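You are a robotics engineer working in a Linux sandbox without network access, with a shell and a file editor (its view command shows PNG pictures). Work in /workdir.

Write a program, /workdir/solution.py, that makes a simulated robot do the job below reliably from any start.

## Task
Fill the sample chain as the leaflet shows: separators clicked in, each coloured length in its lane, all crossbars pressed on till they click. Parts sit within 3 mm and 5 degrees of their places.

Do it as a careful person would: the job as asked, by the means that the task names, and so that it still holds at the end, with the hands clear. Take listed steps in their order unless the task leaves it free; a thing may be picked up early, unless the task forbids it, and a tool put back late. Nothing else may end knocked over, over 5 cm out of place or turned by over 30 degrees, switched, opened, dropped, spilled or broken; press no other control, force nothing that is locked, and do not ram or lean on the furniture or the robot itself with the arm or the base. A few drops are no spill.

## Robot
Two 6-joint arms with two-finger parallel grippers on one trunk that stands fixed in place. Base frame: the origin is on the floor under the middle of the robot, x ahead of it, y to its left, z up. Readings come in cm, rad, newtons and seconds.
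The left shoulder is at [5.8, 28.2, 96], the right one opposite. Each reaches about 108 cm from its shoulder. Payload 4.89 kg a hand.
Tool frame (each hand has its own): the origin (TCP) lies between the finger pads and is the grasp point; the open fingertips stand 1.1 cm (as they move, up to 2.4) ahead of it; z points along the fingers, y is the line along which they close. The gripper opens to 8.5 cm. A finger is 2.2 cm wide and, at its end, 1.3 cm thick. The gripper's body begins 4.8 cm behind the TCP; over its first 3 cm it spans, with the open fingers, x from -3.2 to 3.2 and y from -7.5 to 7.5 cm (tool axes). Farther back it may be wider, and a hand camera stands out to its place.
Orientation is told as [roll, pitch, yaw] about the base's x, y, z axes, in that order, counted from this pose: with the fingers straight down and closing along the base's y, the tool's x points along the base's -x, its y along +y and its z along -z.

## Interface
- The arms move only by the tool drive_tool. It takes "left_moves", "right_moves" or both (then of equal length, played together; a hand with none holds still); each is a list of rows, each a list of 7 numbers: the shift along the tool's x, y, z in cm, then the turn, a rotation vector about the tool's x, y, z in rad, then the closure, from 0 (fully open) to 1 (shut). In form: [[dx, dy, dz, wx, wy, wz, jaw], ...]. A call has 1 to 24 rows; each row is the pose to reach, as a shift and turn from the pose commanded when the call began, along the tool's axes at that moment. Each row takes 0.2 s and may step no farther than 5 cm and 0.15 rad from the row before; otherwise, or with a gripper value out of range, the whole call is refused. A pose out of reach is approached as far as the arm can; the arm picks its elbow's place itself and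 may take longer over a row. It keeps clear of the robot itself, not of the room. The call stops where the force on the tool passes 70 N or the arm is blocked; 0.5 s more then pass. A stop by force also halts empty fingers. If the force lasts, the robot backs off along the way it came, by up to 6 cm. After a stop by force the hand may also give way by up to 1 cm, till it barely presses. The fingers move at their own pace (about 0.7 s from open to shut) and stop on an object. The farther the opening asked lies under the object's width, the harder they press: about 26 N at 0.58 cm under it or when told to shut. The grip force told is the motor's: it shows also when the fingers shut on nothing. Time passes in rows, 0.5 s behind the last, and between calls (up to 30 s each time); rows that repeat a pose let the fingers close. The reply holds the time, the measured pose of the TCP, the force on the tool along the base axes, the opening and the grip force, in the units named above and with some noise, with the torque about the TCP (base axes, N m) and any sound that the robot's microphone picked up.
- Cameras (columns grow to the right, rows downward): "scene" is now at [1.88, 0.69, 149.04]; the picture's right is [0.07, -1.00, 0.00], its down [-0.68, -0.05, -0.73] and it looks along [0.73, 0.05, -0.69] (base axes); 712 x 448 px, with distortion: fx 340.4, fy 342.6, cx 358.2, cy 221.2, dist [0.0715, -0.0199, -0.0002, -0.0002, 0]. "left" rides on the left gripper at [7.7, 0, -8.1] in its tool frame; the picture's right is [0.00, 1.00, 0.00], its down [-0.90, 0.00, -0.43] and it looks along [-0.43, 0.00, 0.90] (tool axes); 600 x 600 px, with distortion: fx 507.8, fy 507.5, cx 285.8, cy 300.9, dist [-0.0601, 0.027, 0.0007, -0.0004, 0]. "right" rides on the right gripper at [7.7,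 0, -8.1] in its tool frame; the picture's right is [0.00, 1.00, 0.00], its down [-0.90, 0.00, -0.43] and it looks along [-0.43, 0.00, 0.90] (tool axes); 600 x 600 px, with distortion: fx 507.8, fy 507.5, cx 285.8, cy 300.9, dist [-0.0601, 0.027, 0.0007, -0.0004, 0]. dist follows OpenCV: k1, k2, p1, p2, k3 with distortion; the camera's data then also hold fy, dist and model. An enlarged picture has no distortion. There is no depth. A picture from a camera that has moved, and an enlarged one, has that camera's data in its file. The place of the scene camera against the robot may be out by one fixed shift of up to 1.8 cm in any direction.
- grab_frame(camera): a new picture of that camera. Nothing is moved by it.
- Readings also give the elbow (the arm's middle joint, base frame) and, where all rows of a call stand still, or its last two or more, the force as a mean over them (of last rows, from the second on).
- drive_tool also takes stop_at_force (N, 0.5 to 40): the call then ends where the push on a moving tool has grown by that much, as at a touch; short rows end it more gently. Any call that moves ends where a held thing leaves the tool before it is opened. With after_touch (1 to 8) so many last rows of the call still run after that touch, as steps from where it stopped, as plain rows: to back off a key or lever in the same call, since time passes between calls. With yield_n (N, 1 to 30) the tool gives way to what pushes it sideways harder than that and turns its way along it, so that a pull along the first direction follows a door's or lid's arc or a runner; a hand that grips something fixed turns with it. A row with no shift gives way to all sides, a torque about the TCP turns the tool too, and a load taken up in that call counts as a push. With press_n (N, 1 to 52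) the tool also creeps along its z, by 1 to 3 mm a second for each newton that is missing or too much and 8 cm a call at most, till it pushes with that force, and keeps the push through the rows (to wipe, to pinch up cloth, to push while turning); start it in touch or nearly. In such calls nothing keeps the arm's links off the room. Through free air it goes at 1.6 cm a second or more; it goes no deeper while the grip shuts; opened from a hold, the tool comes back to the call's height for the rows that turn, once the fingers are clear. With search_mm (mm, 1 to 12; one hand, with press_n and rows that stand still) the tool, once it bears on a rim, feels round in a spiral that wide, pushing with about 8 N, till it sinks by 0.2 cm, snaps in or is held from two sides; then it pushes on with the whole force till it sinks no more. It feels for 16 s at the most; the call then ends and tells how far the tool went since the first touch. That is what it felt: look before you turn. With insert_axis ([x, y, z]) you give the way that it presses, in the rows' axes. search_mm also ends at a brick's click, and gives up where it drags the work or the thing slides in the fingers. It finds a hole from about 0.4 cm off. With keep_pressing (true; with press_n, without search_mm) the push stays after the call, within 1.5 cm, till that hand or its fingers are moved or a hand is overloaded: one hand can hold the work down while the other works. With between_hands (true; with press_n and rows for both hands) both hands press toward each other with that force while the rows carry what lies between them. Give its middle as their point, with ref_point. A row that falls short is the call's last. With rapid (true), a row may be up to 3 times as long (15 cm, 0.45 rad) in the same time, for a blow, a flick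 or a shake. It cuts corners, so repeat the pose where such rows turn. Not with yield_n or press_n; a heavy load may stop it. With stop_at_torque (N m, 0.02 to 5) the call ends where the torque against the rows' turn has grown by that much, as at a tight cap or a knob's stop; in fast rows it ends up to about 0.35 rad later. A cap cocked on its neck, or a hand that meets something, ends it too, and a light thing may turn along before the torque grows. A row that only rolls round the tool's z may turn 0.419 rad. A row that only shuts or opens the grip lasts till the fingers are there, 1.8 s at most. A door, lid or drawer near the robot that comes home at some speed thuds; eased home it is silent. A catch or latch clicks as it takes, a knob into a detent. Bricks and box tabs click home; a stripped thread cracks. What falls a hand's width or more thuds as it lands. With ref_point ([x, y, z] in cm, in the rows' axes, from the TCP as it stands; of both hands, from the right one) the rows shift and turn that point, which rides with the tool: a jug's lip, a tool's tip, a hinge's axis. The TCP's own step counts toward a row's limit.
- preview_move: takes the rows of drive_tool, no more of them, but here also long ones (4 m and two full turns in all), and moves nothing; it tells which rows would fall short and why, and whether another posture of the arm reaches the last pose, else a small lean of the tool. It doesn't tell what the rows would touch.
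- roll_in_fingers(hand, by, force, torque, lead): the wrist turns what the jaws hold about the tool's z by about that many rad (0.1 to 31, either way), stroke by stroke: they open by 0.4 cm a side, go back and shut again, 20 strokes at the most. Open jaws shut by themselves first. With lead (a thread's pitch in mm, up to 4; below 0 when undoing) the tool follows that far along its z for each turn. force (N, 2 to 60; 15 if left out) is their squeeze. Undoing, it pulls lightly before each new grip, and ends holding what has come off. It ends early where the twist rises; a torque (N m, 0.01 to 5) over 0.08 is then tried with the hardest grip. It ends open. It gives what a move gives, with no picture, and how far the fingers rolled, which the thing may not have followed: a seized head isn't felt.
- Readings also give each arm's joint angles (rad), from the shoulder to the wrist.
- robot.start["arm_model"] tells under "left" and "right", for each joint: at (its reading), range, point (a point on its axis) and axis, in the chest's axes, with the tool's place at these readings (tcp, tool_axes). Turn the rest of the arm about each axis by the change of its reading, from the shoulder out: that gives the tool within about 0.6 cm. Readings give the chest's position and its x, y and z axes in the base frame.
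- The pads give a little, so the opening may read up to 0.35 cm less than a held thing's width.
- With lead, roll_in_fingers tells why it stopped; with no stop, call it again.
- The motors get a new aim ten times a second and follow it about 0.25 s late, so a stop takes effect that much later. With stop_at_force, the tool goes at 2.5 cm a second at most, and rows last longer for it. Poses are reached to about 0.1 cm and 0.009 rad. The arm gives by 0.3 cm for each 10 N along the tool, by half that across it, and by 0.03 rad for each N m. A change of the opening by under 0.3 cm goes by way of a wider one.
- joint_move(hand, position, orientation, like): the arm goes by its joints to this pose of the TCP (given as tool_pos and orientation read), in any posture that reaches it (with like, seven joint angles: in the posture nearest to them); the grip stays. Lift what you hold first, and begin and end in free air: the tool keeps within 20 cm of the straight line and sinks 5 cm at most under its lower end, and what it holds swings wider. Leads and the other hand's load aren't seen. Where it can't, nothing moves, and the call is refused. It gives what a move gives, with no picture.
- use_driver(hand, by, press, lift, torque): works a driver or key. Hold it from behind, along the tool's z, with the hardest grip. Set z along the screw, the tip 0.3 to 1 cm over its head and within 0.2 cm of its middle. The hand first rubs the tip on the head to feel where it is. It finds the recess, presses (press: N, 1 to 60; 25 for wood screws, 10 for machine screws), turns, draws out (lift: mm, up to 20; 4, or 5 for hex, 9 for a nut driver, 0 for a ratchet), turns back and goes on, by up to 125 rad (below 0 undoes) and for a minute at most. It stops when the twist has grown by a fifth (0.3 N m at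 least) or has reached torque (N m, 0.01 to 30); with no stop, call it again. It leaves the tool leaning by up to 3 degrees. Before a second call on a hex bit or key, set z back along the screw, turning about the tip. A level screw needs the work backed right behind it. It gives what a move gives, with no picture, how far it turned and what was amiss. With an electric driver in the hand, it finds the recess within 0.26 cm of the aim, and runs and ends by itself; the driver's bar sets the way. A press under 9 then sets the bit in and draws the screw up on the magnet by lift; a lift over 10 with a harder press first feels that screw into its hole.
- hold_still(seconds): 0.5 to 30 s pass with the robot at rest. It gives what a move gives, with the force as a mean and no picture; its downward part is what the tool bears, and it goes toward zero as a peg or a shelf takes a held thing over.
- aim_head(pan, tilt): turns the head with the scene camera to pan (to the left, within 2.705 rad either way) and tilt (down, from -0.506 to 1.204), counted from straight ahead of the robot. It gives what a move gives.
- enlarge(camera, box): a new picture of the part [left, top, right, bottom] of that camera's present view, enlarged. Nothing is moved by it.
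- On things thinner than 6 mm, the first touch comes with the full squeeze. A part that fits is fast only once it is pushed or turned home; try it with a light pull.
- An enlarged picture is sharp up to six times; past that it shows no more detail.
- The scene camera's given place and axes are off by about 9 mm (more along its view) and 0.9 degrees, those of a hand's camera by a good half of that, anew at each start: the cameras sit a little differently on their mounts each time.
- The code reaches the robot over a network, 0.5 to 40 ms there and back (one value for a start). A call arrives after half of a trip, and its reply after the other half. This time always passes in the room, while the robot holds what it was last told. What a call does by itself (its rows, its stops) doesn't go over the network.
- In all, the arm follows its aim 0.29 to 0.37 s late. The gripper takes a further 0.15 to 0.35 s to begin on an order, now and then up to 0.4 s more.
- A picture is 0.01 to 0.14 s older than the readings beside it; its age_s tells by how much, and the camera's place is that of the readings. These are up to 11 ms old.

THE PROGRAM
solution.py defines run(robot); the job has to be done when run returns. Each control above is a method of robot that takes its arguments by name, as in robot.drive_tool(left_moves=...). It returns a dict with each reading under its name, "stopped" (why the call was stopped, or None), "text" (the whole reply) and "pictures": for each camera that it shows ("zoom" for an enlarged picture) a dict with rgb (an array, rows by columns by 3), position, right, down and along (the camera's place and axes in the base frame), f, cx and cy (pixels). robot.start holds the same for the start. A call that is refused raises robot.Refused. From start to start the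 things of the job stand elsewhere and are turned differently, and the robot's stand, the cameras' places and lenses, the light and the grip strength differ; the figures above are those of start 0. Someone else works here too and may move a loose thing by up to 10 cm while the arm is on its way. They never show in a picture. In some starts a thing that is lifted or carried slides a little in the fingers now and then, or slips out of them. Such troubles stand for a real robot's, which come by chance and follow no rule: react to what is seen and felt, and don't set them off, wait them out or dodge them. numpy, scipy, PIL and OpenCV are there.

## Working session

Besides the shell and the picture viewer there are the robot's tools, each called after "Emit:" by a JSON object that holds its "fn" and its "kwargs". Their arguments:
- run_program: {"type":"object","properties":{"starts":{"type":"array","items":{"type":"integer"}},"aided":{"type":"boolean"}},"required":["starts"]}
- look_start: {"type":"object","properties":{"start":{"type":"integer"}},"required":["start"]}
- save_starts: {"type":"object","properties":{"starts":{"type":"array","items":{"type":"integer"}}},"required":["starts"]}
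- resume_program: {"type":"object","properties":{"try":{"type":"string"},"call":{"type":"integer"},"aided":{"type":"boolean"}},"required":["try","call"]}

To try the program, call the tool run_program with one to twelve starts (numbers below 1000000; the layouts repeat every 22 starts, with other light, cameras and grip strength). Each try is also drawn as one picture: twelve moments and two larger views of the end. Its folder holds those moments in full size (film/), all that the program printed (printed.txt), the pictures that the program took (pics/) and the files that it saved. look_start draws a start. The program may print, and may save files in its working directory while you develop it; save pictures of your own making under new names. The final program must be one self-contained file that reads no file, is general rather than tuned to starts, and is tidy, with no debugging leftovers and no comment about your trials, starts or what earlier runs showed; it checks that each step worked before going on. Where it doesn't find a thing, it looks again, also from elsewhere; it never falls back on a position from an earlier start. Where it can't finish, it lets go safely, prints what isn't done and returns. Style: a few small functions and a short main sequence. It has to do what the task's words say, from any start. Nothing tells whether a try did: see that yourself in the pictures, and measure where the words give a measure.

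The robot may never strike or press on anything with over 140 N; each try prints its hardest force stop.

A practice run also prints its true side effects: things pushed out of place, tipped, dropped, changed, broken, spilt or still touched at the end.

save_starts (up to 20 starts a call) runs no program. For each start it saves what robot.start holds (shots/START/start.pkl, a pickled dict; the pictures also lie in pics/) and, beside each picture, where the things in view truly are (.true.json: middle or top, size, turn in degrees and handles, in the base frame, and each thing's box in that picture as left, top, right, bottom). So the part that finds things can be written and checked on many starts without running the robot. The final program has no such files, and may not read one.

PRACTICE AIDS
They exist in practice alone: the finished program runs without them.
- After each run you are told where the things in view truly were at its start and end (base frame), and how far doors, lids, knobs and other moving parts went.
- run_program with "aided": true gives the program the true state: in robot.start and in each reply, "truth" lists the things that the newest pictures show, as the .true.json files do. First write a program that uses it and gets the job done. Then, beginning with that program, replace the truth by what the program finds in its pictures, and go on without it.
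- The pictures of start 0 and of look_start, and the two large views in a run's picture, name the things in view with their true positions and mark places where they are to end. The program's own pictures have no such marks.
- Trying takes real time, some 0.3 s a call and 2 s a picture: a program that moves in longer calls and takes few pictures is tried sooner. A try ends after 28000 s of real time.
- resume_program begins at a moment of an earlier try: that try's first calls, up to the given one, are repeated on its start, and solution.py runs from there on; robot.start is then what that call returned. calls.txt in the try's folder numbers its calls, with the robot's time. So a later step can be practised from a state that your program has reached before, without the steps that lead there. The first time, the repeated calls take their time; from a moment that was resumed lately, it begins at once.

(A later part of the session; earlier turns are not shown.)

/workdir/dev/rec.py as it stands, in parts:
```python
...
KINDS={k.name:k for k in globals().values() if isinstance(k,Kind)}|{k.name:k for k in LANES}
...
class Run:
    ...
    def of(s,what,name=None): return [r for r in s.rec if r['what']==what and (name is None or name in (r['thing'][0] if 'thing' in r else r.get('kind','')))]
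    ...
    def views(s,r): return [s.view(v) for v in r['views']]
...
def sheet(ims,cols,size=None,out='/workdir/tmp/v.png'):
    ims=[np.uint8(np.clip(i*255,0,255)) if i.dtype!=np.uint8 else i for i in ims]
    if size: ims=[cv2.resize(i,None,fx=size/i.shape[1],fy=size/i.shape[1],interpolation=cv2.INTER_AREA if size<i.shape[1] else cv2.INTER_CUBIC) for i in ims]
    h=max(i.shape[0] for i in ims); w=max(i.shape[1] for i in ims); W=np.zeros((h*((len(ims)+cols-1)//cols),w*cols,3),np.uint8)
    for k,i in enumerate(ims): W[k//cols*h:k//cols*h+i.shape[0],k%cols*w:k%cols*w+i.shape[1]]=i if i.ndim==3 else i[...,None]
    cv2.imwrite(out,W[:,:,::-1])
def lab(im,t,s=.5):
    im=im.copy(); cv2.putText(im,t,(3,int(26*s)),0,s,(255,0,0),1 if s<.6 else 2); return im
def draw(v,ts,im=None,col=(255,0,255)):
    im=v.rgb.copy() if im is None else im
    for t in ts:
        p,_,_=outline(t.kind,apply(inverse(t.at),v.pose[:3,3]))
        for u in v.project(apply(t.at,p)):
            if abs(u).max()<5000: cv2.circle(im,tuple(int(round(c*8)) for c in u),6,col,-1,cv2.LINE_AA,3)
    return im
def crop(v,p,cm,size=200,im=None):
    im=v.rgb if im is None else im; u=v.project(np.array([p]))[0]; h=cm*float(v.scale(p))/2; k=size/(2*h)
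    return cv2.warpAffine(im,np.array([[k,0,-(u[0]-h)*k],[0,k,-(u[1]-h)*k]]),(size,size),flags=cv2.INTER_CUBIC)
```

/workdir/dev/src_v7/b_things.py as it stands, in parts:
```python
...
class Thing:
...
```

Emit:
{"fn": "run_program", "kwargs": {"starts": [45,52,55,56,57,58,59,60,61,62,63]}}

```text
start 45: the program ran to its end; ended at 945 s after 459 calls; force stops 0; side effects: none; picture: runs/023_start45/film.png
truly, at the start (base frame, cm): orange servo cable sample middle [90.5, -1.3, 76.2], turned -104.0 degrees; blue air hose sample middle [97.5, -3.1, 76.0], turned -104.0 degrees; grey control cable sample middle [94.0, -2.2, 76.1], turned -104.0 degrees; green encoder cable sample middle [87.0, -0.5, 76.0], turned -104.0 degrees; separator middle [81.5, 26.4, 76.3], turned -63.0 degrees; separator middle [84.0, 21.4, 76.3], turned -63.0 degrees; separator middle [85.5, 28.4, 76.3], turned -63.0 degrees; separator middle [88.0, 23.4, 76.3], turned -63.0 degrees; separator middle [89.5, 30.5, 76.3], turned -63.0 degrees; separator middle [92.0, 25.4, 76.3], turned -63.0 degrees; crossbar middle [78.7, -32.5, 75.7], turned -34.0 degrees; crossbar middle [84.7, -37.1, 75.7], turned 166.0 degrees; crossbar middle [64.2, -33.8, 74.6], turned -1.0 degrees; crossbar middle [95.3, -42.0, 75.7], turned 162.0 degrees; crossbar middle [95.0, -25.0, 74.6], turned -61.0 degrees
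truly, at the end (base frame, cm): orange servo cable sample middle [69.6, -5.0, 76.4], turned -90.0 degrees; blue air hose sample middle [72.2, -5.1, 76.2], turned -90.0 degrees; grey control cable sample middle [74.9, -5.0, 76.3], turned -90.0 degrees; green encoder cable sample middle [77.4, -5.0, 76.2], turned -90.0 degrees; separator middle [70.9, -10.6, 76.7], turned -90.0 degrees; separator middle [73.5, -10.6, 76.7], turned -91.0 degrees; separator middle [76.1, -10.6, 76.7], turned -90.0 degrees; crossbar middle [73.5, -16.2, 78.4], turned -90.0 degrees; crossbar middle [73.5, 6.2, 78.4], turned -90.0 degrees; crossbar middle [73.5, -5.0, 78.4], turned 90.0 degrees; crossbar middle [73.5, 0.6, 78.4], turned -90.0 degrees; crossbar middle [73.5, -10.6, 78.4], turned -90.0 degrees
seated 15 calls 459 retries []

start 52: the program ran to its end; ended at 971 s after 472 calls; force stops 0; side effects: none; picture: runs/023_start52/film.png
truly, at the start (base frame, cm): orange servo cable sample middle [90.3, 1.5, 76.2], turned -104.0 degrees; blue air hose sample middle [97.3, -0.2, 76.0], turned -104.0 degrees; grey control cable sample middle [93.8, 0.6, 76.1], turned -104.0 degrees; green encoder cable sample middle [86.8, 2.3, 76.0], turned -104.0 degrees; separator middle [69.7, 37.4, 76.3], turned -103.0 degrees; separator middle [68.4, 31.9, 76.3], turned -103.0 degrees; separator middle [74.1, 36.4, 76.3], turned -103.0 degrees; separator middle [72.8, 30.9, 76.3], turned -103.0 degrees; separator middle [78.4, 35.4, 76.3], turned -103.0 degrees; separator middle [77.2, 29.9, 76.3], turned -103.0 degrees; crossbar middle [65.8, -24.8, 74.9], turned 91.0 degrees; crossbar middle [98.0, -25.8, 74.6], turned -126.0 degrees; crossbar middle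 [71.9, -30.1, 75.1], turned -102.0 degrees; crossbar middle [86.1, -41.7, 74.6], turned -113.0 degrees; crossbar middle [87.5, -29.9, 75.7], turned -1.0 degrees; separator stand middle [73.4, 33.6, 74.6], turned -103.0 degrees
truly, at the end (base frame, cm): orange servo cable sample middle [69.7, 0.1, 76.4], turned -90.0 degrees; blue air hose sample middle [72.2, 0.1, 76.2], turned -90.0 degrees; grey control cable sample middle [74.7, 0.0, 76.3], turned -90.0 degrees; green encoder cable sample middle [77.4, 0.0, 76.2], turned -90.0 degrees; separator middle [70.9, 5.6, 76.7], turned -90.0 degrees; separator middle [70.9, -5.6, 76.7], turned -90.0 degrees; separator middle [73.5, 5.6, 76.7], turned -90.0 degrees; separator middle [73.5, -5.6, 76.7], turned -90.0 degrees; separator middle [76.1, 5.6, 76.7], turned -90.0 degrees; separator middle [76.1, -5.6, 76.7], turned -90.0 degrees; crossbar middle [73.5, 5.6, 78.4], turned 90.0 degrees; crossbar middle [73.5, 11.2, 78.4], turned -90.0 degrees; crossbar middle [73.5, -11.2, 78.4], turned -90.0 degrees; crossbar middle [73.5, -5.6, 78.4], turned -90.0 degrees; crossbar middle [73.5, 0.0, 78.4], turned 90.0 degrees
seated 15 calls 472 retries []

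start 55: the program ran to its end; ended at 1197 s after 547 calls; force stops 0; side effects: none; picture: runs/023_start55/film.png
truly, at the start (base frame, cm): orange servo cable sample middle [71.3, -7.4, 76.4], turned -92.0 degrees; blue air hose sample middle [96.5, -2.6, 76.0], turned -98.0 degrees; grey control cable sample middle [93.0, -2.2, 76.1], turned -98.0 degrees; green encoder cable sample middle [85.8, -1.2, 76.0], turned -98.0 degrees; separator middle [76.8, 33.4, 76.3], turned -65.0 degrees; separator middle [79.1, 28.3, 76.3], turned -65.0 degrees; separator middle [80.9, 35.3, 76.3], turned -65.0 degrees; separator middle [83.2, 30.2, 76.3], turned -65.0 degrees; separator middle [85.0, 37.2, 76.3], turned -65.0 degrees; separator middle [87.3, 32.1, 76.3], turned -65.0 degrees; crossbar middle [63.5, -27.5, 74.6], turned -178.0 degrees; crossbar middle [75.3, -39.5, 75.2], turned 39.0 degrees; crossbar middle [80.9, -31.0, 75.7], turned 3.0 degrees; crossbar middle [88.4, -28.0, 75.7], turned 150.0 degrees; crossbar middle [99.7, -27.0, 74.6], turned -53.0 degrees; crossbar stand middle [80.9, -31.0, 74.9], turned -87.0 degrees
truly, at the end (base frame, cm): orange servo cable sample middle [69.6, 0.0, 76.4], turned -90.0 degrees; blue air hose sample middle [72.1, 0.0, 76.2], turned -90.0 degrees; grey control cable sample middle [74.7, 0.0, 76.3], turned -90.0 degrees; green encoder cable sample middle [77.5, -0.1, 76.2], turned -90.0 degrees; separator middle [70.9, -5.6, 76.7], turned -90.0 degrees; separator middle [70.9, 5.6, 76.7], turned -90.0 degrees; separator middle [73.5, -5.6, 76.7], turned -90.0 degrees; separator middle [73.5, 5.6, 76.7], turned -91.0 degrees; separator middle [76.1, -5.6, 76.7], turned -90.0 degrees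; separator middle [76.1, 5.6, 76.7], turned -90.0 degrees; crossbar middle [73.5, 5.6, 78.4], turned -90.0 degrees; crossbar middle [73.5, -5.6, 78.4], turned 90.0 degrees; crossbar middle [73.5, 0.0, 78.4], turned 90.0 degrees; crossbar middle [73.5, -11.2, 78.4], turned 90.0 degrees; crossbar middle [73.5, 11.2, 78.4], turned -90.0 degrees
seated 15 calls 547 retries []

start 56: the program ran to its end; ended at 982 s after 476 calls; force stops 0; side effects: none; picture: runs/023_start56/film.png
truly, at the start (base frame, cm): orange servo cable sample middle [89.2, -6.2, 76.2], turned -101.0 degrees; blue air hose sample middle [96.2, -7.6, 76.0], turned -101.0 degrees; grey control cable sample middle [92.7, -6.9, 76.1], turned -101.0 degrees; green encoder cable sample middle [85.6, -5.5, 76.0], turned -101.0 degrees; separator middle [73.3, 31.4, 76.3], turned -123.0 degrees; separator middle [70.2, 26.7, 76.3], turned -123.0 degrees; separator middle [77.0, 28.9, 76.3], turned -123.0 degrees; separator middle [74.0, 24.2, 76.3], turned -123.0 degrees; separator middle [80.8, 26.5, 76.3], turned -123.0 degrees; separator middle [77.7, 21.8, 76.3], turned -123.0 degrees; crossbar middle [68.5, -36.5, 75.7], turned 8.0 degrees; crossbar middle [74.4, -42.4, 75.6], turned -155.0 degrees; crossbar middle [70.6, -26.2, 74.6], turned 90.0 degrees; crossbar middle [83.6, -48.4, 74.6], turned 149.0 degrees; crossbar middle [93.3, -37.7, 74.9], turned 51.0 degrees; crossbar stand middle [78.9, -37.5, 74.9], turned -81.0 degrees
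truly, at the end (base frame, cm): orange servo cable sample middle [69.7, -4.9, 76.4], turned -90.0 degrees; blue air hose sample middle [72.1, -5.0, 76.2], turned -90.0 degrees; grey control cable sample middle [74.8, -5.0, 76.3], turned -90.0 degrees; green encoder cable sample middle [77.4, -5.0, 76.2], turned -90.0 degrees; separator middle [70.9, 0.6, 76.7], turned -90.0 degrees; separator middle [70.9, -10.6, 76.7], turned -90.0 degrees; separator middle [73.5, 0.6, 76.7], turned -90.0 degrees; separator middle [73.5, -10.6, 76.7], turned -90.0 degrees; separator middle [76.1, 0.6, 76.7], turned -90.0 degrees; separator middle [76.1, -10.6, 76.7], turned -89.0 degrees; crossbar middle [73.5, 6.2, 78.4], turned 90.0 degrees; crossbar middle [73.5, 0.6, 78.4], turned -90.0 degrees; crossbar middle [73.5, -16.2, 78.4], turned 90.0 degrees; crossbar middle [73.5, -5.0, 78.4], turned 90.0 degrees; crossbar middle [73.5, -10.6, 78.4], turned 90.0 degrees
seated 15 calls 476 retries []

start 57: the program ran to its end; ended at 2145 s after 855 calls; force stops 0; side effects: none; picture: runs/023_start57/film.png
truly, at the start (base frame, cm): orange servo cable sample middle [96.0, 20.6, 76.2], turned -83.0 degrees; blue air hose sample middle [103.2, 21.5, 76.0], turned -83.0 degrees; grey control cable sample middle [99.6, 21.0, 76.1], turned -83.0 degrees; green encoder cable sample middle [92.4, 20.2, 76.0], turned -83.0 degrees; separator middle [73.8, 49.8, 76.3], turned -98.0 degrees; separator middle [73.0, 44.3, 76.3], turned -98.0 degrees; separator middle [78.2, 49.2, 76.3], turned -98.0 degrees; separator middle [77.4, 43.6, 76.3], turned -98.0 degrees; separator middle [82.7, 48.5, 76.3], turned -98.0 degrees; separator middle [81.9, 43.0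, 76.3], turned -98.0 degrees; crossbar middle [99.1, -16.8, 75.7], turned 169.0 degrees; crossbar middle [71.8, -18.8, 74.6], turned 169.0 degrees; crossbar middle [73.4, -7.9, 74.9], turned 61.0 degrees; crossbar middle [86.8, -16.1, 75.7], turned -8.0 degrees; crossbar middle [100.4, -1.6, 74.6], turned -111.0 degrees; separator stand middle [77.8, 46.4, 74.6], turned -98.0 degrees
truly, at the end (base frame, cm): orange servo cable sample middle [96.0, 20.6, 76.2], turned -83.0 degrees; blue air hose sample middle [103.2, 21.5, 76.0], turned -83.0 degrees; grey control cable sample middle [99.6, 21.0, 76.1], turned -83.0 degrees; green encoder cable sample middle [92.4, 20.2, 76.0], turned -83.0 degrees; separator middle [74.9, 20.6, 76.5], turned -90.0 degrees; separator middle [75.9, 9.4, 76.7], turned -90.0 degrees; separator middle [78.5, 20.6, 76.7], turned -90.0 degrees; separator middle [78.5, 9.4, 76.7], turned -90.0 degrees; separator middle [81.1, 20.6, 76.7], turned -90.0 degrees; separator middle [81.1, 9.4, 76.7], turned -90.0 degrees; crossbar middle [99.1, -16.8, 75.7], turned 169.0 degrees; crossbar middle [71.8, -18.8, 74.6], turned 169.0 degrees; crossbar middle [73.4, -7.9, 74.9], turned 61.0 degrees; crossbar middle [86.8, -16.1, 75.7], turned -8.0 degrees; crossbar middle [100.4, -1.6, 74.6], turned -111.0 degrees; cable rest middle [97.8, 20.8, 75.0], turned -83.0 degrees
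run
    try: globals().get('experiment',_run)(r)
         ~~~~~~~~~~~~~~~~~~~~~~~~~~~~~~~~^^^
  File "solution.py", line 1492, in run
    fill(bench)
    ~~~~^^^^^^^
  File "solution.py", line 1474, in fill
    advance(bench)
    ~~~~~~~^^^^^^^
  File "solution.py", line 1533, in w
    pre=before(*a,**k) if before else None
        ~~~~~~^^^^^^^^
  File "solution.py", line 1571, in _adv
    if _S['fails']>_S.get('maxfail',6): raise RuntimeError('too many failures (dev)')
                                        ^^^^^^^^^^^^^^^^^^^^^^^^^^^^^^^^^^^^^^^^^^^^^
RuntimeError: too many failures (dev)

seated 5 calls 855 retries ['the separator slipped out.', 'the separator slipped out.', 'no separator could be found or reached.', 'the fingers missed the separator.', 'the separator has been moved.', 'the separator has been moved.']

start 58: the program ran to its end; ended at 1227 s after 587 calls; force stops 0; side effects: none; picture: runs/023_start58/film.png
truly, at the start (base frame, cm): orange servo cable sample middle [94.2, 12.8, 76.2], turned -96.0 degrees; blue air hose sample middle [101.3, 12.0, 76.0], turned -96.0 degrees; grey control cable sample middle [97.7, 12.4, 76.1], turned -96.0 degrees; green encoder cable sample middle [90.6, 13.2, 76.0], turned -96.0 degrees; separator middle [80.0, 41.9, 76.3], turned -63.0 degrees; separator middle [82.5, 36.9, 76.3], turned -63.0 degrees; separator middle [84.0, 43.9, 76.3], turned -63.0 degrees; separator middle [86.5, 38.9, 76.3], turned -63.0 degrees; separator middle [88.0, 45.9, 76.3], turned -63.0 degrees; separator middle [90.5, 40.9, 76.3], turned -63.0 degrees; crossbar middle [67.6, -4.5, 74.6], turned -13.0 degrees; crossbar middle [84.9, -22.5, 75.7], turned 6.0 degrees; crossbar middle [74.5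, -34.8, 74.6], turned 115.0 degrees; crossbar middle [76.5, -21.9, 75.7], turned -35.0 degrees; crossbar middle [100.2, -28.1, 74.9], turned -133.0 degrees
truly, at the end (base frame, cm): orange servo cable sample middle [74.6, 10.0, 76.4], turned -90.0 degrees; blue air hose sample middle [77.1, 9.9, 76.2], turned -90.0 degrees; grey control cable sample middle [79.8, 10.0, 76.3], turned -90.0 degrees; green encoder cable sample middle [82.4, 10.0, 76.2], turned -90.0 degrees; separator middle [75.9, 4.4, 76.7], turned -90.0 degrees; separator middle [75.9, 15.6, 76.7], turned -90.0 degrees; separator middle [78.5, 4.4, 76.7], turned -90.0 degrees; separator middle [78.5, 15.6, 76.7], turned -91.0 degrees; separator middle [81.1, 4.4, 76.7], turned -90.0 degrees; separator middle [81.1, 15.6, 76.7], turned -90.0 degrees; crossbar middle [78.5, 10.0, 78.4], turned 90.0 degrees; crossbar middle [78.5, 4.4, 78.4], turned 90.0 degrees; crossbar middle [78.5, 21.2, 78.4], turned -90.0 degrees; crossbar middle [78.5, 15.6, 78.4], turned -90.0 degrees; crossbar middle [78.5, -1.2, 78.4], turned -90.0 degrees
seated 15 calls 587 retries []

start 59: the program ran to its end; ended at 1447 s after 666 calls; force stops 0; side effects: none; picture: runs/023_start59/film.png
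truly, at the start (base frame, cm): orange servo cable sample middle [89.5, 6.9, 76.2], turned -88.0 degrees; blue air hose sample middle [96.7, 7.1, 76.0], turned -88.0 degrees; grey control cable sample middle [101.6, 17.2, 74.7], turned -91.0 degrees; green encoder cable sample middle [85.9, 6.8, 76.0], turned -88.0 degrees; separator middle [82.8, 38.8, 76.3], turned -121.0 degrees; separator middle [79.8, 34.0, 76.3], turned -121.0 degrees; separator middle [86.6, 36.4, 76.3], turned -121.0 degrees; separator middle [83.7, 31.7, 76.3], turned -121.0 degrees; separator middle [90.4, 34.1, 76.3], turned -121.0 degrees; separator middle [87.5, 29.3, 76.3], turned -121.0 degrees; crossbar middle [64.5, -21.3, 74.6], turned 39.0 degrees; crossbar middle [77.2, -14.8, 75.2], turned 124.0 degrees; crossbar middle [80.0, -25.0, 75.7], turned 0.0 degrees; crossbar middle [85.4, -34.6, 74.9], turned 3.0 degrees; crossbar middle [98.5, -19.8, 74.6], turned 145.0 degrees; separator stand middle [85.2, 34.0, 74.6], turned -122.0 degrees
truly, at the end (base frame, cm): orange servo cable sample middle [69.6, 5.0, 76.4], turned -90.0 degrees; blue air hose sample middle [72.3, 4.9, 76.2], turned -90.0 degrees; grey control cable sample middle [74.8, 5.0, 76.3], turned -90.0 degrees; green encoder cable sample middle [77.5, 5.0, 76.2], turned -90.0 degrees; separator middle [70.9, 10.6, 76.7], turned -90.0 degrees; separator middle [76.1, 10.6, 76.7], turned -90.0 degrees; separator middle [73.5, 10.6, 76.7], turned -90.0 degrees; separator middle [73.5, -0.6, 76.7], turned -90.0 degrees; separator middle [70.9, -0.6, 76.7], turned -90.0 degrees; separator middle [76.1, -0.6, 76.7], turned -90.0 degrees; crossbar middle [73.5, 10.6, 78.4], turned 90.0 degrees; crossbar middle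 [73.5, -0.6, 78.4], turned 90.0 degrees; crossbar middle [73.5, 16.2, 78.4], turned 90.0 degrees; crossbar middle [73.5, 5.0, 78.4], turned 90.0 degrees; crossbar middle [73.5, -6.2, 78.4], turned 90.0 degrees
seated 15 calls 666 retries ['the separator slipped out.', 'the separator slipped out.']

start 60: the program ran to its end; ended at 1153 s after 553 calls; force stops 0; side effects: none; picture: runs/023_start60/film.png
truly, at the start (base frame, cm): orange servo cable sample middle [92.3, 4.1, 76.2], turned -95.0 degrees; blue air hose sample middle [99.5, 3.5, 76.0], turned -95.0 degrees; grey control cable sample middle [95.9, 3.8, 76.1], turned -95.0 degrees; green encoder cable sample middle [88.7, 4.4, 76.0], turned -95.0 degrees; separator middle [65.6, 35.3, 76.3], turned -82.0 degrees; separator middle [66.4, 29.8, 76.3], turned -82.0 degrees; separator middle [70.1, 36.0, 76.3], turned -82.0 degrees; separator middle [70.9, 30.4, 76.3], turned -82.0 degrees; separator middle [74.5, 36.6, 76.3], turned -82.0 degrees; separator middle [75.3, 31.1, 76.3], turned -82.0 degrees; crossbar middle [64.2, -35.8, 74.6], turned 16.0 degrees; crossbar middle [92.7, -28.3, 74.9], turned -179.0 degrees; crossbar middle [85.0, -41.6, 74.6], turned -97.0 degrees; crossbar middle [98.7, -33.7, 74.6], turned -20.0 degrees; crossbar middle [64.6, -22.4, 74.6], turned -148.0 degrees; separator stand middle [70.5, 33.2, 74.6], turned -82.0 degrees
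truly, at the end (base frame, cm): orange servo cable sample middle [69.6, 0.1, 76.4], turned -90.0 degrees; blue air hose sample middle [72.1, 0.0, 76.2], turned -89.0 degrees; grey control cable sample middle [74.8, 0.1, 76.3], turned -90.0 degrees; green encoder cable sample middle [77.4, -0.1, 76.2], turned -90.0 degrees; separator middle [76.1, 5.6, 76.7], turned -90.0 degrees; separator middle [73.5, -5.6, 76.7], turned -90.0 degrees; separator middle [73.5, 5.6, 76.7], turned -90.0 degrees; separator middle [76.1, -5.6, 76.7], turned -89.0 degrees; separator middle [70.9, 5.6, 76.7], turned -90.0 degrees; separator middle [70.9, -5.6, 76.7], turned -90.0 degrees; crossbar middle [73.5, 0.0, 78.4], turned 90.0 degrees; crossbar middle [73.5, -11.2, 78.4], turned -90.0 degrees; crossbar middle [73.5, -5.6, 78.4], turned -90.0 degrees; crossbar middle [73.5, 11.2, 78.4], turned -90.0 degrees; crossbar middle [73.5, 5.6, 78.4], turned -90.0 degrees
seated 15 calls 553 retries ['the fingers missed the crossbar.']

start 61: the program ran to its end; ended at 2904 s after 1230 calls; force stops 0; side effects: none; picture: runs/023_start61/film.png
truly, at the start (base frame, cm): orange servo cable sample middle [75.3, -2.5, 76.4], turned -84.0 degrees; blue air hose sample middle [99.3, -4.1, 76.0], turned -97.0 degrees; grey control cable sample middle [95.7, -3.7, 76.1], turned -97.0 degrees; green encoder cable sample middle [88.5, -2.9, 76.0], turned -97.0 degrees; separator middle [82.1, 25.0, 76.3], turned -90.0 degrees; separator middle [82.1, 19.4, 76.3], turned -90.0 degrees; separator middle [86.6, 25.0, 76.3], turned -90.0 degrees; separator middle [86.6, 19.4, 76.3], turned -90.0 degrees; separator middle [91.1, 24.9, 76.3], turned -90.0 degrees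; separator middle [91.1, 19.3, 76.3], turned -90.0 degrees; crossbar middle [64.5, -38.9, 74.6], turned -4.0 degrees; crossbar middle [69.4, -38.5, 75.7], turned 179.0 degrees; crossbar middle [89.6, -47.6, 74.6], turned -108.0 degrees; crossbar middle [96.0, -37.7, 74.6], turned -47.0 degrees; crossbar middle [78.8, -32.2, 75.7], turned -154.0 degrees; crossbar stand middle [80.0, -35.0, 74.9], turned -90.0 degrees
truly, at the end (base frame, cm): orange servo cable sample middle [70.4, 33.0, 74.8], turned -90.0 degrees; blue air hose sample middle [99.3, -4.1, 76.0], turned -97.0 degrees; grey control cable sample middle [95.7, -3.7, 76.1], turned -97.0 degrees; green encoder cable sample middle [88.5, -2.9, 76.0], turned -97.0 degrees; separator middle [70.9, -10.6, 76.7], turned -90.0 degrees; separator middle [76.1, -10.6, 76.7], turned -90.0 degrees; separator middle [79.9, 11.0, 76.6], turned -84.0 degrees; separator middle [73.5, -10.6, 76.7], turned -89.0 degrees; separator middle [76.1, 0.6, 76.7], turned -90.0 degrees; separator middle [73.5, 0.6, 76.7], turned -90.0 degrees; crossbar middle [64.5, -38.9, 74.6], turned -4.0 degrees; crossbar middle [69.4, -38.5, 75.7], turned 179.0 degrees; crossbar middle [89.6, -47.6, 74.6], turned -108.0 degrees; crossbar middle [96.0, -37.7, 74.6], turned -47.0 degrees; crossbar middle [78.8, -32.2, 75.7], turned -154.0 degrees; separator stand middle [86.6, 22.1, 74.6], turned -90.0 degrees
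run
    try: globals().get('experiment',_run)(r)
         ~~~~~~~~~~~~~~~~~~~~~~~~~~~~~~~~^^^
  File "solution.py", line 1492, in run
    fill(bench)
    ~~~~^^^^^^^
  File "solution.py", line 1474, in fill
    advance(bench)
    ~~~~~~~^^^^^^^
  File "solution.py", line 1533, in w
    pre=before(*a,**k) if before else None
        ~~~~~~^^^^^^^^
  File "solution.py", line 1571, in _adv
    if _S['fails']>_S.get('maxfail',6): raise RuntimeError('too many failures (dev)')
                                        ^^^^^^^^^^^^^^^^^^^^^^^^^^^^^^^^^^^^^^^^^^^^^
RuntimeError: too many failures (dev)

seated 5 calls 1230 retries ['the separator slipped out.', 'no separator could be found or reached.', 'no separator could be found or reached.', 'no separator could be found or reached.', 'no separator could be found or reached.', 'no separator could be found or reached.']

start 62: the program ran to its end; ended at 1100 s after 514 calls; force stops 0; side effects: none; picture: runs/023_start62/film.png
truly, at the start (base frame, cm): orange servo cable sample middle [90.8, 11.1, 76.2], turned -77.0 degrees; blue air hose sample middle [97.8, 12.7, 76.0], turned -77.0 degrees; grey control cable sample middle [94.3, 11.9, 76.1], turned -77.0 degrees; green encoder cable sample middle [87.3, 10.3, 76.0], turned -77.0 degrees; separator middle [67.8, 34.5, 76.3], turned -103.0 degrees; separator middle [66.6, 29.0, 76.3], turned -103.0 degrees; separator middle [72.2, 33.5, 76.3], turned -103.0 degrees; separator middle [71.0, 28.0, 76.3], turned -103.0 degrees; separator middle [76.6, 32.5, 76.3], turned -103.0 degrees; separator middle [75.4, 27.0, 76.3], turned -103.0 degrees; crossbar middle [79.6, -31.6, 75.1], turned 101.0 degrees; crossbar middle [72.4, -13.8, 75.2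], turned 128.0 degrees; crossbar middle [90.1, -32.0, 75.6], turned 179.0 degrees; crossbar middle [96.0, -11.5, 74.6], turned 71.0 degrees; crossbar middle [99.8, -28.2, 74.9], turned -119.0 degrees; separator stand middle [71.6, 30.7, 74.6], turned -103.0 degrees
truly, at the end (base frame, cm): orange servo cable sample middle [69.5, 5.0, 76.4], turned -90.0 degrees; blue air hose sample middle [72.2, 5.0, 76.2], turned -90.0 degrees; grey control cable sample middle [74.7, 5.0, 76.3], turned -90.0 degrees; green encoder cable sample middle [77.4, 5.0, 76.2], turned -90.0 degrees; separator middle [70.9, 10.6, 76.7], turned -90.0 degrees; separator middle [70.9, -0.6, 76.7], turned -89.0 degrees; separator middle [73.5, 10.6, 76.7], turned -90.0 degrees; separator middle [73.5, -0.6, 76.7], turned -89.0 degrees; separator middle [76.1, 10.6, 76.7], turned -90.0 degrees; separator middle [76.1, -0.6, 76.7], turned -90.0 degrees; crossbar middle [73.5, -6.2, 78.4], turned -90.0 degrees; crossbar middle [73.5, -0.6, 78.4], turned 90.0 degrees; crossbar middle [73.5, 10.6, 78.4], turned -90.0 degrees; crossbar middle [73.5, 5.0, 78.4], turned 90.0 degrees; crossbar middle [73.5, 16.2, 78.4], turned -90.0 degrees
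seated 15 calls 514 retries []

start 63: the program ran to its end; ended at 1880 s after 758 calls; force stops 0; side effects: none; picture: runs/023_start63/film.png
truly, at the start (base frame, cm): orange servo cable sample middle [90.4, 9.0, 76.2], turned -90.0 degrees; blue air hose sample middle [97.6, 9.0, 76.0], turned -90.0 degrees; grey control cable sample middle [94.0, 9.0, 76.1], turned -90.0 degrees; green encoder cable sample middle [86.8, 9.0, 76.0], turned -90.0 degrees; separator middle [67.2, 36.4, 76.3], turned -60.0 degrees; separator middle [70.0, 31.5, 76.3], turned -60.0 degrees; separator middle [71.1, 38.6, 76.3], turned -60.0 degrees; separator middle [73.9, 33.8, 76.3], turned -60.0 degrees; separator middle [74.9, 40.9, 76.3], turned -60.0 degrees; separator middle [77.8, 36.1, 76.3], turned -60.0 degrees; crossbar middle [71.7, -29.2, 75.4], turned 137.0 degrees; crossbar middle [63.6, -15.7, 74.6], turned 11.0 degrees; crossbar middle [91.3, -34.3, 74.6], turned 121.0 degrees; crossbar middle [74.4, -3.3, 75.6], turned 3.0 degrees; crossbar middle [89.1, -17.3, 75.5], turned 133.0 degrees; separator stand middle [72.5, 36.2, 74.6], turned -60.0 degrees
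truly, at the end (base frame, cm): orange servo cable sample middle [69.7, 5.0, 76.4], turned -90.0 degrees; blue air hose sample middle [72.3, 5.0, 76.2], turned -91.0 degrees; grey control cable sample middle [75.0, 5.0, 76.3], turned -90.0 degrees; green encoder cable sample middle [77.4, 4.9, 76.2], turned -90.0 degrees; separator middle [70.9, 10.6, 76.7], turned 90.0 degrees; separator middle [73.5, 10.6, 76.7], turned -90.0 degrees; separator middle [73.5, -0.6, 76.7], turned -90.0 degrees; separator middle [76.1, 10.6, 76.7], turned -90.0 degrees; separator middle [76.1, -0.6, 76.7], turned -90.0 degrees; separator middle [70.9, -0.6, 76.7], turned -90.0 degrees; crossbar middle [73.5, 5.0, 78.4], turned 90.0 degrees; crossbar middle [73.5, -6.2, 78.4], turned 90.0 degrees; crossbar middle [73.5, 10.6, 78.4], turned 90.0 degrees; crossbar middle [73.5, -0.6, 78.4], turned 90.0 degrees; crossbar middle [73.5, 16.2, 78.4], turned 90.0 degrees
seated 15 calls 758 retries ['the separator slipped out.', 'the crossbar has been moved.']
```

```bash
cd /workdir; cat tmp/lg.py; grep -n "Trying" runs/023_start57/log.txt runs/023_start61/log.txt
```

```text
import sys,re
# lg.py run from to : condensed log
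run=sys.argv[1]; lo=int(sys.argv[2]) if len(sys.argv)>2 else 0; hi=int(sys.argv[3]) if len(sys.argv)>3 else 1e9; n=0; out=[]
for l in open(f'/workdir/runs/{run}/log.txt'):
    m=re.match(r'\s*#(\d+)',l); n=int(m[1]) if m else n
    if not lo<=n<=hi: continue
    l=re.sub(r'\s+',' ',l.strip()).replace('separator','sep').replace('[ ','[').replace(' ]',']')
    if 'ADVANCE' in l or 'candidate' in l or ' find ' in l or 'let_go' in l or 'check_sockets' in l or 'calibrated' in l: continue
    if re.match(r'#\d+ t\d+ ',l):
        if 'press_n' in l: l='#%d press %s'%(n,'SNAP' if 'snap' in l else re.search(r'load (\[.*?\])',l)[1] if 'load [' in l else '')
        elif len(sys.argv)>4 or 'left the' in l: l=re.sub(r"\{.*?\}|stopped in row|the commanded.*|t\d+ ",'',l)[:110]
        else: continue
    if ' measure ' in l:
        l=re.sub(r' moved .*?s T:',' ',l); l=re.sub(r'yaw -?[\d.]+ tilt','t',l).replace('measure ','M')
        if float(re.search(r'sup ([\d.]+)',l)[1])<.3: l='#%d M-'%n
    if ' PICK ' in l: l=re.sub(r'from \(.*?\)|held \[.*?\]','',l).replace('yaw ','').replace(' xz 0.00 yz 0.00','').replace(' xz -0.00 yz 0.00','')
    if ' pick fit ' in l: l='fit '+re.search(r'sup ([\d.]+)',l)[1]+' '+(re.search(r'T:err (\[.*?\])',l) or ['',''])[1]
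    if ' grip' in l: l=re.sub(r'held.*','',l)
    if re.match(r'#\d+ (PICK|DRAG|M)|Trying|Stopped|Not in|The ',l) and l[-2:]!='M-': out.append('\n')
    out.append(l+' ')
print(''.join(out))
runs/023_start57/log.txt:80:Trying again: the separator slipped out.
runs/023_start57/log.txt:113:Trying again: the separator slipped out.
runs/023_start57/log.txt:148:Trying again: no separator could be found or reached.
runs/023_start57/log.txt:168:Trying again: the fingers missed the separator.
runs/023_start57/log.txt:190:Trying again: the separator has been moved.
runs/023_start57/log.txt:247:Trying again: the separator has been moved.
runs/023_start57/log.txt:287:Trying again: the separator has been moved.
runs/023_start61/log.txt:90:Trying again: the separator slipped out.
runs/023_start61/log.txt:137:Trying again: no separator could be found or reached.
runs/023_start61/log.txt:175:Trying again: no separator could be found or reached.
runs/023_start61/log.txt:220:Trying again: no separator could be found or reached.
runs/023_start61/log.txt:269:Trying again: no separator could be found or reached.
runs/023_start61/log.txt:317:Trying again: no separator could be found or reached.
runs/023_start61/log.txt:366:Trying again: no separator could be found or reached.
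```

```bash
cd /workdir; cat dev/rec.py; awk '/Trying/{f=1} f' runs/023_start61/log.txt | cut -c1-190 | head -70; grep -B8 -m1 Trying runs/023_start61/log.txt | cut -c1-220
```

```text
# offline access to the records of a dev run
import pickle,glob,json,time,sys,os
exec(compile(''.join(open(f).read() for f in sorted(glob.glob('/workdir/src/*.py')) if 'z_main' not in f),'src','exec'))
np.set_printoptions(precision=2, suppress=True, linewidth=190)
KINDS={k.name:k for k in globals().values() if isinstance(k,Kind)}|{k.name:k for k in LANES}
class E_(Eye):
    def __init__(s,n,c,m,t): s.name,s.chain,s.mount,s.tint=n,c,m,t
def ps(at): return '(%.2f %.2f %.2f | yaw %.0f xz %.2f yz %.2f zz %.2f)'%(*at[:3,3],np.degrees(np.arctan2(at[1,0],at[0,0])),at[2,0],at[2,1],at[2,2])
class Run:
    def __init__(s,name):
        s.name=name; s.dir=f'/workdir/runs/{name}'; s.rec=pickle.load(open(s.dir+'/rec.pkl','rb'))
        calls=[int(l.split()[0]) for l in open(s.dir+'/calls.txt') if 'enlarge' in l]
        files=sorted(glob.glob(s.dir+'/pics/*_zoom.png'),key=lambda f:int(os.path.basename(f).split('_')[0]))
        s.file=dict(zip(calls,files)); s.ok=len(calls)==len(files)
    def of(s,what,name=None): return [r for r in s.rec if r['what']==what and (name is None or name in (r['thing'][0] if 'thing' in r else r.get('kind','')))]
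    def view(s,v):
        f=s.file[v['n']]; d=json.load(open(f[:-3]+'json')); d['rgb']=cv2.imread(f)[:,:,::-1].copy()
        w=View(d,E_(v['name'],v['chain'],v['mount'],v['tint']),[Thing(hand(round(o,1)),at) for at,o in v['own']]); w.rgb=d['rgb']; w.n=v['n']; return w
    def views(s,r): return [s.view(v) for v in r['views']]
def things(l): return [Thing(KINDS[n],at) for n,at in l]
def runs(n): return [Run(os.path.basename(d)) for d in sorted(glob.glob('/workdir/runs/%03d_start*'%n),key=lambda d:int(d.split('start')[1])) if os.path.exists(d+'/rec.pkl')]
def tplace(t,eye): return apply(inverse(eye.chain),t['centre'])*[1,1,0]+Z*(t['centre'][2]-74)
def middle(thing): return apply(thing.at,np.array([thing.kind.shape[:,0].min(0),thing.kind.shape[:,1].max(0)]).mean(0))
def terr(thing,truth,eye):
    key={'rack':'cable rest','tray':'crossbar stand','stand':'separator stand'}.get(thing.kind.name,thing.kind.name.split()[0])
    c=[t for t in truth or [] if (t['name']==key or (thing.kind.round and key in t['name']))]
    if not c: return np.full(3,99.),None
    t=min(c,key=lambda t:np.linalg.norm(tplace(t,eye)-middle(thing))); return middle(thing)-tplace(t,eye),t
def sheet(ims,cols,size=None,out='/workdir/tmp/v.png'):
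    ims=[np.uint8(np.clip(i*255,0,255)) if i.dtype!=np.uint8 else i for i in ims]
    if size: ims=[cv2.resize(i,None,fx=size/i.shape[1],fy=size/i.shape[1],interpolation=cv2.INTER_AREA if size<i.shape[1] else cv2.INTER_CUBIC) for i in ims]
    h=max(i.shape[0] for i in ims); w=max(i.shape[1] for i in ims); W=np.zeros((h*((len(ims)+cols-1)//cols),w*cols,3),np.uint8)
    for k,i in enumerate(ims): W[k//cols*h:k//cols*h+i.shape[0],k%cols*w:k%cols*w+i.shape[1]]=i if i.ndim==3 else i[...,None]
    cv2.imwrite(out,W[:,:,::-1])
def lab(im,t,s=.5):
    im=im.copy(); cv2.putText(im,t,(3,int(26*s)),0,s,(255,0,0),1 if s<.6 else 2); return im
def draw(v,ts,im=None,col=(255,0,255)):
    im=v.rgb.copy() if im is None else im
    for t in ts:
        p,_,_=outline(t.kind,apply(inverse(t.at),v.pose[:3,3]))
        for u in v.project(apply(t.at,p)):
            if abs(u).max()<5000: cv2.circle(im,tuple(int(round(c*8)) for c in u),6,col,-1,cv2.LINE_AA,3)
    return im
def crop(v,p,cm,size=200,im=None):
    im=v.rgb if im is None else im; u=v.project(np.array([p]))[0]; h=cm*float(v.scale(p))/2; k=size/(2*h)
    return cv2.warpAffine(im,np.array([[k,0,-(u[0]-h)*k],[0,k,-(u[1]-h)*k]]),(size,size),flags=cv2.INTER_CUBIC)
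Trying again: the separator slipped out.
 #219 let_go
#231 find separator x1
  candidate 0.86 (6.40 15.60 2.80 | yaw 0 xz 0.00 yz 0.00 zz 1.00)
 #241 measure l separator sup 0.00 (6.10 15.69 3.04 | yaw -14 xz 0.15 yz 0.41 zz 0.90) moved 0.40 4.4s
  candidate 0.35 (-3.90 20.00 2.80 | yaw 0 xz 0.00 yz 0.00 zz 1.00)
 #249 measure l separator sup 0.32 (-2.31 22.68 2.54 | yaw 165 xz 0.00 yz 0.87 zz -0.50) moved 3.12 4.5s
  candidate 0.20 (5.60 18.50 2.80 | yaw 0 xz 0.00 yz 0.00 zz 1.00)
 #257 measure l separator sup 0.40 (6.43 16.57 4.13 | yaw 178 xz -0.11 yz 0.04 zz 0.99) moved 2.49 5.3s
  candidate 0.10 (-1.60 22.00 2.80 | yaw 0 xz 0.00 yz 0.00 zz 1.00)
#262 find separator x1
  candidate 0.63 (6.40 16.00 2.80 | yaw 0 xz 0.00 yz 0.00 zz 1.00)
 #270 measure l separator sup 0.38 (6.71 15.96 3.83 | yaw 7 xz 0.03 yz 0.15 zz 0.99) moved 1.08 4.8s
  candidate 0.37 (-3.30 20.30 2.80 | yaw 0 xz 0.00 yz 0.00 zz 1.00)
 #278 measure l separator sup 0.32 (-2.31 22.80 2.44 | yaw 166 xz 0.01 yz 0.87 zz -0.49) moved 2.72 6.0s
  candidate 0.17 (-1.20 22.50 2.80 | yaw 0 xz 0.00 yz 0.00 zz 1.00)
 #286 measure l separator sup 0.29 (-2.21 22.95 2.09 | yaw 167 xz 0.06 yz 0.83 zz -0.56) moved 1.31 5.1s
  candidate 0.14 (-4.80 22.90 2.80 | yaw 0 xz 0.00 yz 0.00 zz 1.00)
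#292 find separator x1
  candidate 0.37 (3.40 -15.30 2.80 | yaw 0 xz 0.00 yz 0.00 zz 1.00)
 #299 measure r separator sup 0.00 (4.92 -14.17 3.19 | yaw 5 xz 0.05 yz 0.31 zz 0.95) moved 1.93 4.9s
  candidate 0.31 (-0.40 -7.90 2.80 | yaw 0 xz 0.00 yz 0.00 zz 1.00)
 #307 measure r separator sup 0.00 (1.65 -4.33 1.44 | yaw -161 xz -1.00 yz 0.03 zz -0.01) moved 4.34 4.6s
  candidate 0.22 (-3.40 -7.90 2.80 | yaw 0 xz 0.00 yz 0.00 zz 1.00)
 #315 measure r separator sup 0.00 (-0.89 -4.38 1.43 | yaw -171 xz -1.00 yz 0.07 zz -0.01) moved 4.53 5.4s
  candidate 0.04 (7.10 -8.30 2.80 | yaw 0 xz 0.00 yz 0.00 zz 1.00)
#321 find separator x1
  candidate 0.14 (-1.20 53.30 2.80 | yaw 0 xz 0.00 yz 0.00 zz 1.00)
  candidate 0.09 (-1.30 49.30 2.80 | yaw 0 xz 0.00 yz 0.00 zz 1.00)
  candidate 0.09 (-1.40 36.30 2.80 | yaw 0 xz 0.00 yz 0.00 zz 1.00)
  candidate 0.08 (-1.30 41.80 2.80 | yaw 0 xz 0.00 yz 0.00 zz 1.00)
#327 find separator x1
  candidate 0.00 (18.70 -22.00 2.80 | yaw 0 xz 0.00 yz 0.00 zz 1.00)
  candidate 0.00 (17.80 -35.10 2.80 | yaw 0 xz 0.00 yz 0.00 zz 1.00)
  candidate 0.00 (11.80 -35.20 2.80 | yaw 0 xz 0.00 yz 0.00 zz 1.00)
  candidate 0.00 (-2.00 -32.50 2.80 | yaw 0 xz 0.00 yz 0.00 zz 1.00)
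#327 t749 real 990 cpu 143 rss 294 ADVANCE separator [2.6 5.6 4.3] seated 3
  #330 pick fit separator sup 0.75 step [ 0.    0.02  0.   -0.    0.    0.  ]
 #330 PICK left separator cost 0.01 open 3.6 toolz [-0.  0. -1.] held [-0.   0.   0.8] -> (2.60 5.60 4.30 | yaw 0 xz 0.00 yz 0.00 zz 1.00) bite 1.60 from (17.63 29.98 3.90 | yaw -0 xz -0.00 
   #336 grip w 1.99 f 21 tool [17.65 29.99  4.68] held [ 0.01 -0.01  0.78]
   #343 t780 l {'press_n': 14, 'search_mm': 4} at [2.66 5.64 5.  ] load [2.65 5.64 4.22] F [-1.2 -0.2  1. ] w 1.99 snap stopped in row 4 (left hand): it sank and bears again, or is held from
#345 t783 real 1021 cpu 144 rss 294 ADVANCE separator [0.  5.6 4.3] seated 4
  #347 pick fit separator sup 0.72 step [ 0.03 -0.    0.   -0.   -0.   -0.  ]
 #347 PICK left separator cost 0.09 open 3.6 toolz [-0.  0. -1.] held [-0.   0.   0.8] -> (0.00 5.60 4.30 | yaw 0 xz 0.00 yz 0.00 zz 1.00) bite 1.60 from (17.62 24.36 3.90 | yaw -0 xz -0.00 
   #353 grip w 1.99 f 20 tool [17.57 24.31  4.72] held [-0.05  0.05  0.82]
   #360 t807 l {'press_n': 14, 'search_mm': 4} at [0.02 5.69 5.12] load [0.07 5.68 4.3 ] F [0.3 0.6 0.5] w 1.99 snap stopped in row 4 (left hand): it sank and bears again, or is held from tw
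#362 t810 real 1048 cpu 145 rss 294 ADVANCE separator [-2.6  5.6  4.3] seated 5
Trying again: no separator could be found or reached.
 #362 let_go
#374 find separator x1
  candidate 0.86 (6.40 15.60 2.80 | yaw 0 xz 0.00 yz 0.00 zz 1.00)
 #384 measure l separator sup 0.40 (6.67 15.99 3.87 | yaw 180 xz -0.01 yz -0.03 zz 1.00) moved 1.17 4.8s
  candidate 0.38 (-3.90 20.10 2.80 | yaw 0 xz 0.00 yz 0.00 zz 1.00)
 #392 measure l separator sup 0.32 (-2.35 22.43 2.39 | yaw 165 xz -0.01 yz 0.79 zz -0.61) moved 2.83 5.3s
  candidate 0.20 (5.60 18.50 2.80 | yaw 0 xz 0.00 yz 0.00 zz 1.00)
 #400 measure l separator sup 0.38 (6.38 15.61 4.33 | yaw -3 xz 0.12 yz 0.44 zz 0.89) moved 3.36 5.7s
  candidate 0.13 (-0.20 3.40 2.80 | yaw 0 xz 0.00 yz 0.00 zz 1.00)
#405 find separator x1
  candidate 0.62 (6.40 15.90 2.80 | yaw 0 xz 0.00 yz 0.00 zz 1.00)
 #413 measure l separator sup 0.38 (6.67 15.58 3.82 | yaw -3 xz -0.02 yz 0.30 zz 0.95) moved 1.10 5.5s
  candidate 0.32 (-3.30 20.30 2.80 | yaw 0 xz 0.00 yz 0.00 zz 1.00)
 #421 measure l separator sup 0.31 (-2.30 22.46 2.43 | yaw 165 xz 0.02 yz 0.86 zz -0.52) moved 2.41 4.6s
  candidate 0.19 (15.90 22.90 2.80 | yaw 0 xz 0.00 yz 0.00 zz 1.00)
 #429 measure l separator sup 0.00 (17.52 22.95 2.97 | yaw 0 xz 0.02 yz 0.51 zz 0.86) moved 1.63 5.2s
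  candidate 0.17 (15.90 28.60 2.80 | yaw 0 xz 0.00 yz 0.00 zz 1.00)
 #437 measure l separator sup 0.00 (17.54 28.49 3.14 | yaw -1 xz 0.01 yz 0.49 zz 0.87) moved 1.68 4.8s
#443 find separator x1
  candidate 0.37 (3.40 -15.30 2.80 | yaw 0 xz 0.00 yz 0.00 zz 1.00)
 #450 measure r separator sup 0.00 (4.99 -13.79 3.40 | yaw 179 xz -0.03 yz 0.05 zz 1.00) moved 2.27 4.2s
  candidate 0.28 (-0.40 -7.80 2.80 | yaw 0 xz 0.00 yz 0.00 zz 1.00)
  #194 pick fit separator sup 0.67 step [ 0.02  0.    0.    0.   -0.   -0.  ]
 #194 PICK left separator cost 0.01 open 3.6 toolz [-0.  0. -1.] held [-0.   0.   0.8] -> (-2.60 -5.60 4.30 | yaw 0 xz 0.00 yz 0.00 zz 1.00) bite 1.60 from (8.65 30.03 3.90 | yaw -1 xz -0.00 yz 0.00 zz 1.00) tooly [0.01 
   #200 grip w 2.03 f 21 tool [ 8.63 29.97  4.65] held [-0.02  0.06  0.75]
   #207 t468 l {'press_n': 14, 'search_mm': 4} at [-2.56 -5.53  5.04] load [-2.54 -5.54  4.29] F [-0.3  0.2  0.5] w 2.03 snap stopped in row 4 (left hand): it sank and bears again, or is held from two sides; the commande
#209 t472 real 621 cpu 87 rss 256 ADVANCE separator [2.6 5.6 4.3] seated 3
  #211 pick fit separator sup 0.71 step [-0. -0.  0. -0.  0.  0.]
 #211 PICK left separator cost 0.01 open 3.6 toolz [-0.  0. -1.] held [-0.   0.   0.8] -> (2.60 5.60 4.30 | yaw 0 xz 0.00 yz 0.00 zz 1.00) bite 1.60 from (13.13 29.99 3.90 | yaw -0 xz -0.00 yz 0.00 zz 1.00) tooly [0.01 1
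   #217 grip w 2.01 f 21 tool [13.11 30.01  4.68] held [-0.02 -0.02  0.78]
Trying again: the separator slipped out.
```

```bash
cd /workdir; cat > tmp/s1.py <<'EOF'
exec(open('/workdir/dev/rec.py').read())
R=Run(sys.argv[1]); ims=[]
for n in map(int,sys.argv[2:]):
    r=[r for r in R.of('measure') if r['n']==n][0]; V=R.views(r); t=Thing(KINDS[r['thing'][0]],r['result'][1])
    for v in V: ims.append(lab(crop(v,t.middle,9,330,draw(v,[t])),'%d %.2f'%(n,r['result'][0])))
sheet(ims,3)
EOF
python3 tmp/s1.py 023_start61 241 384 249
```

```text
(no output)
```

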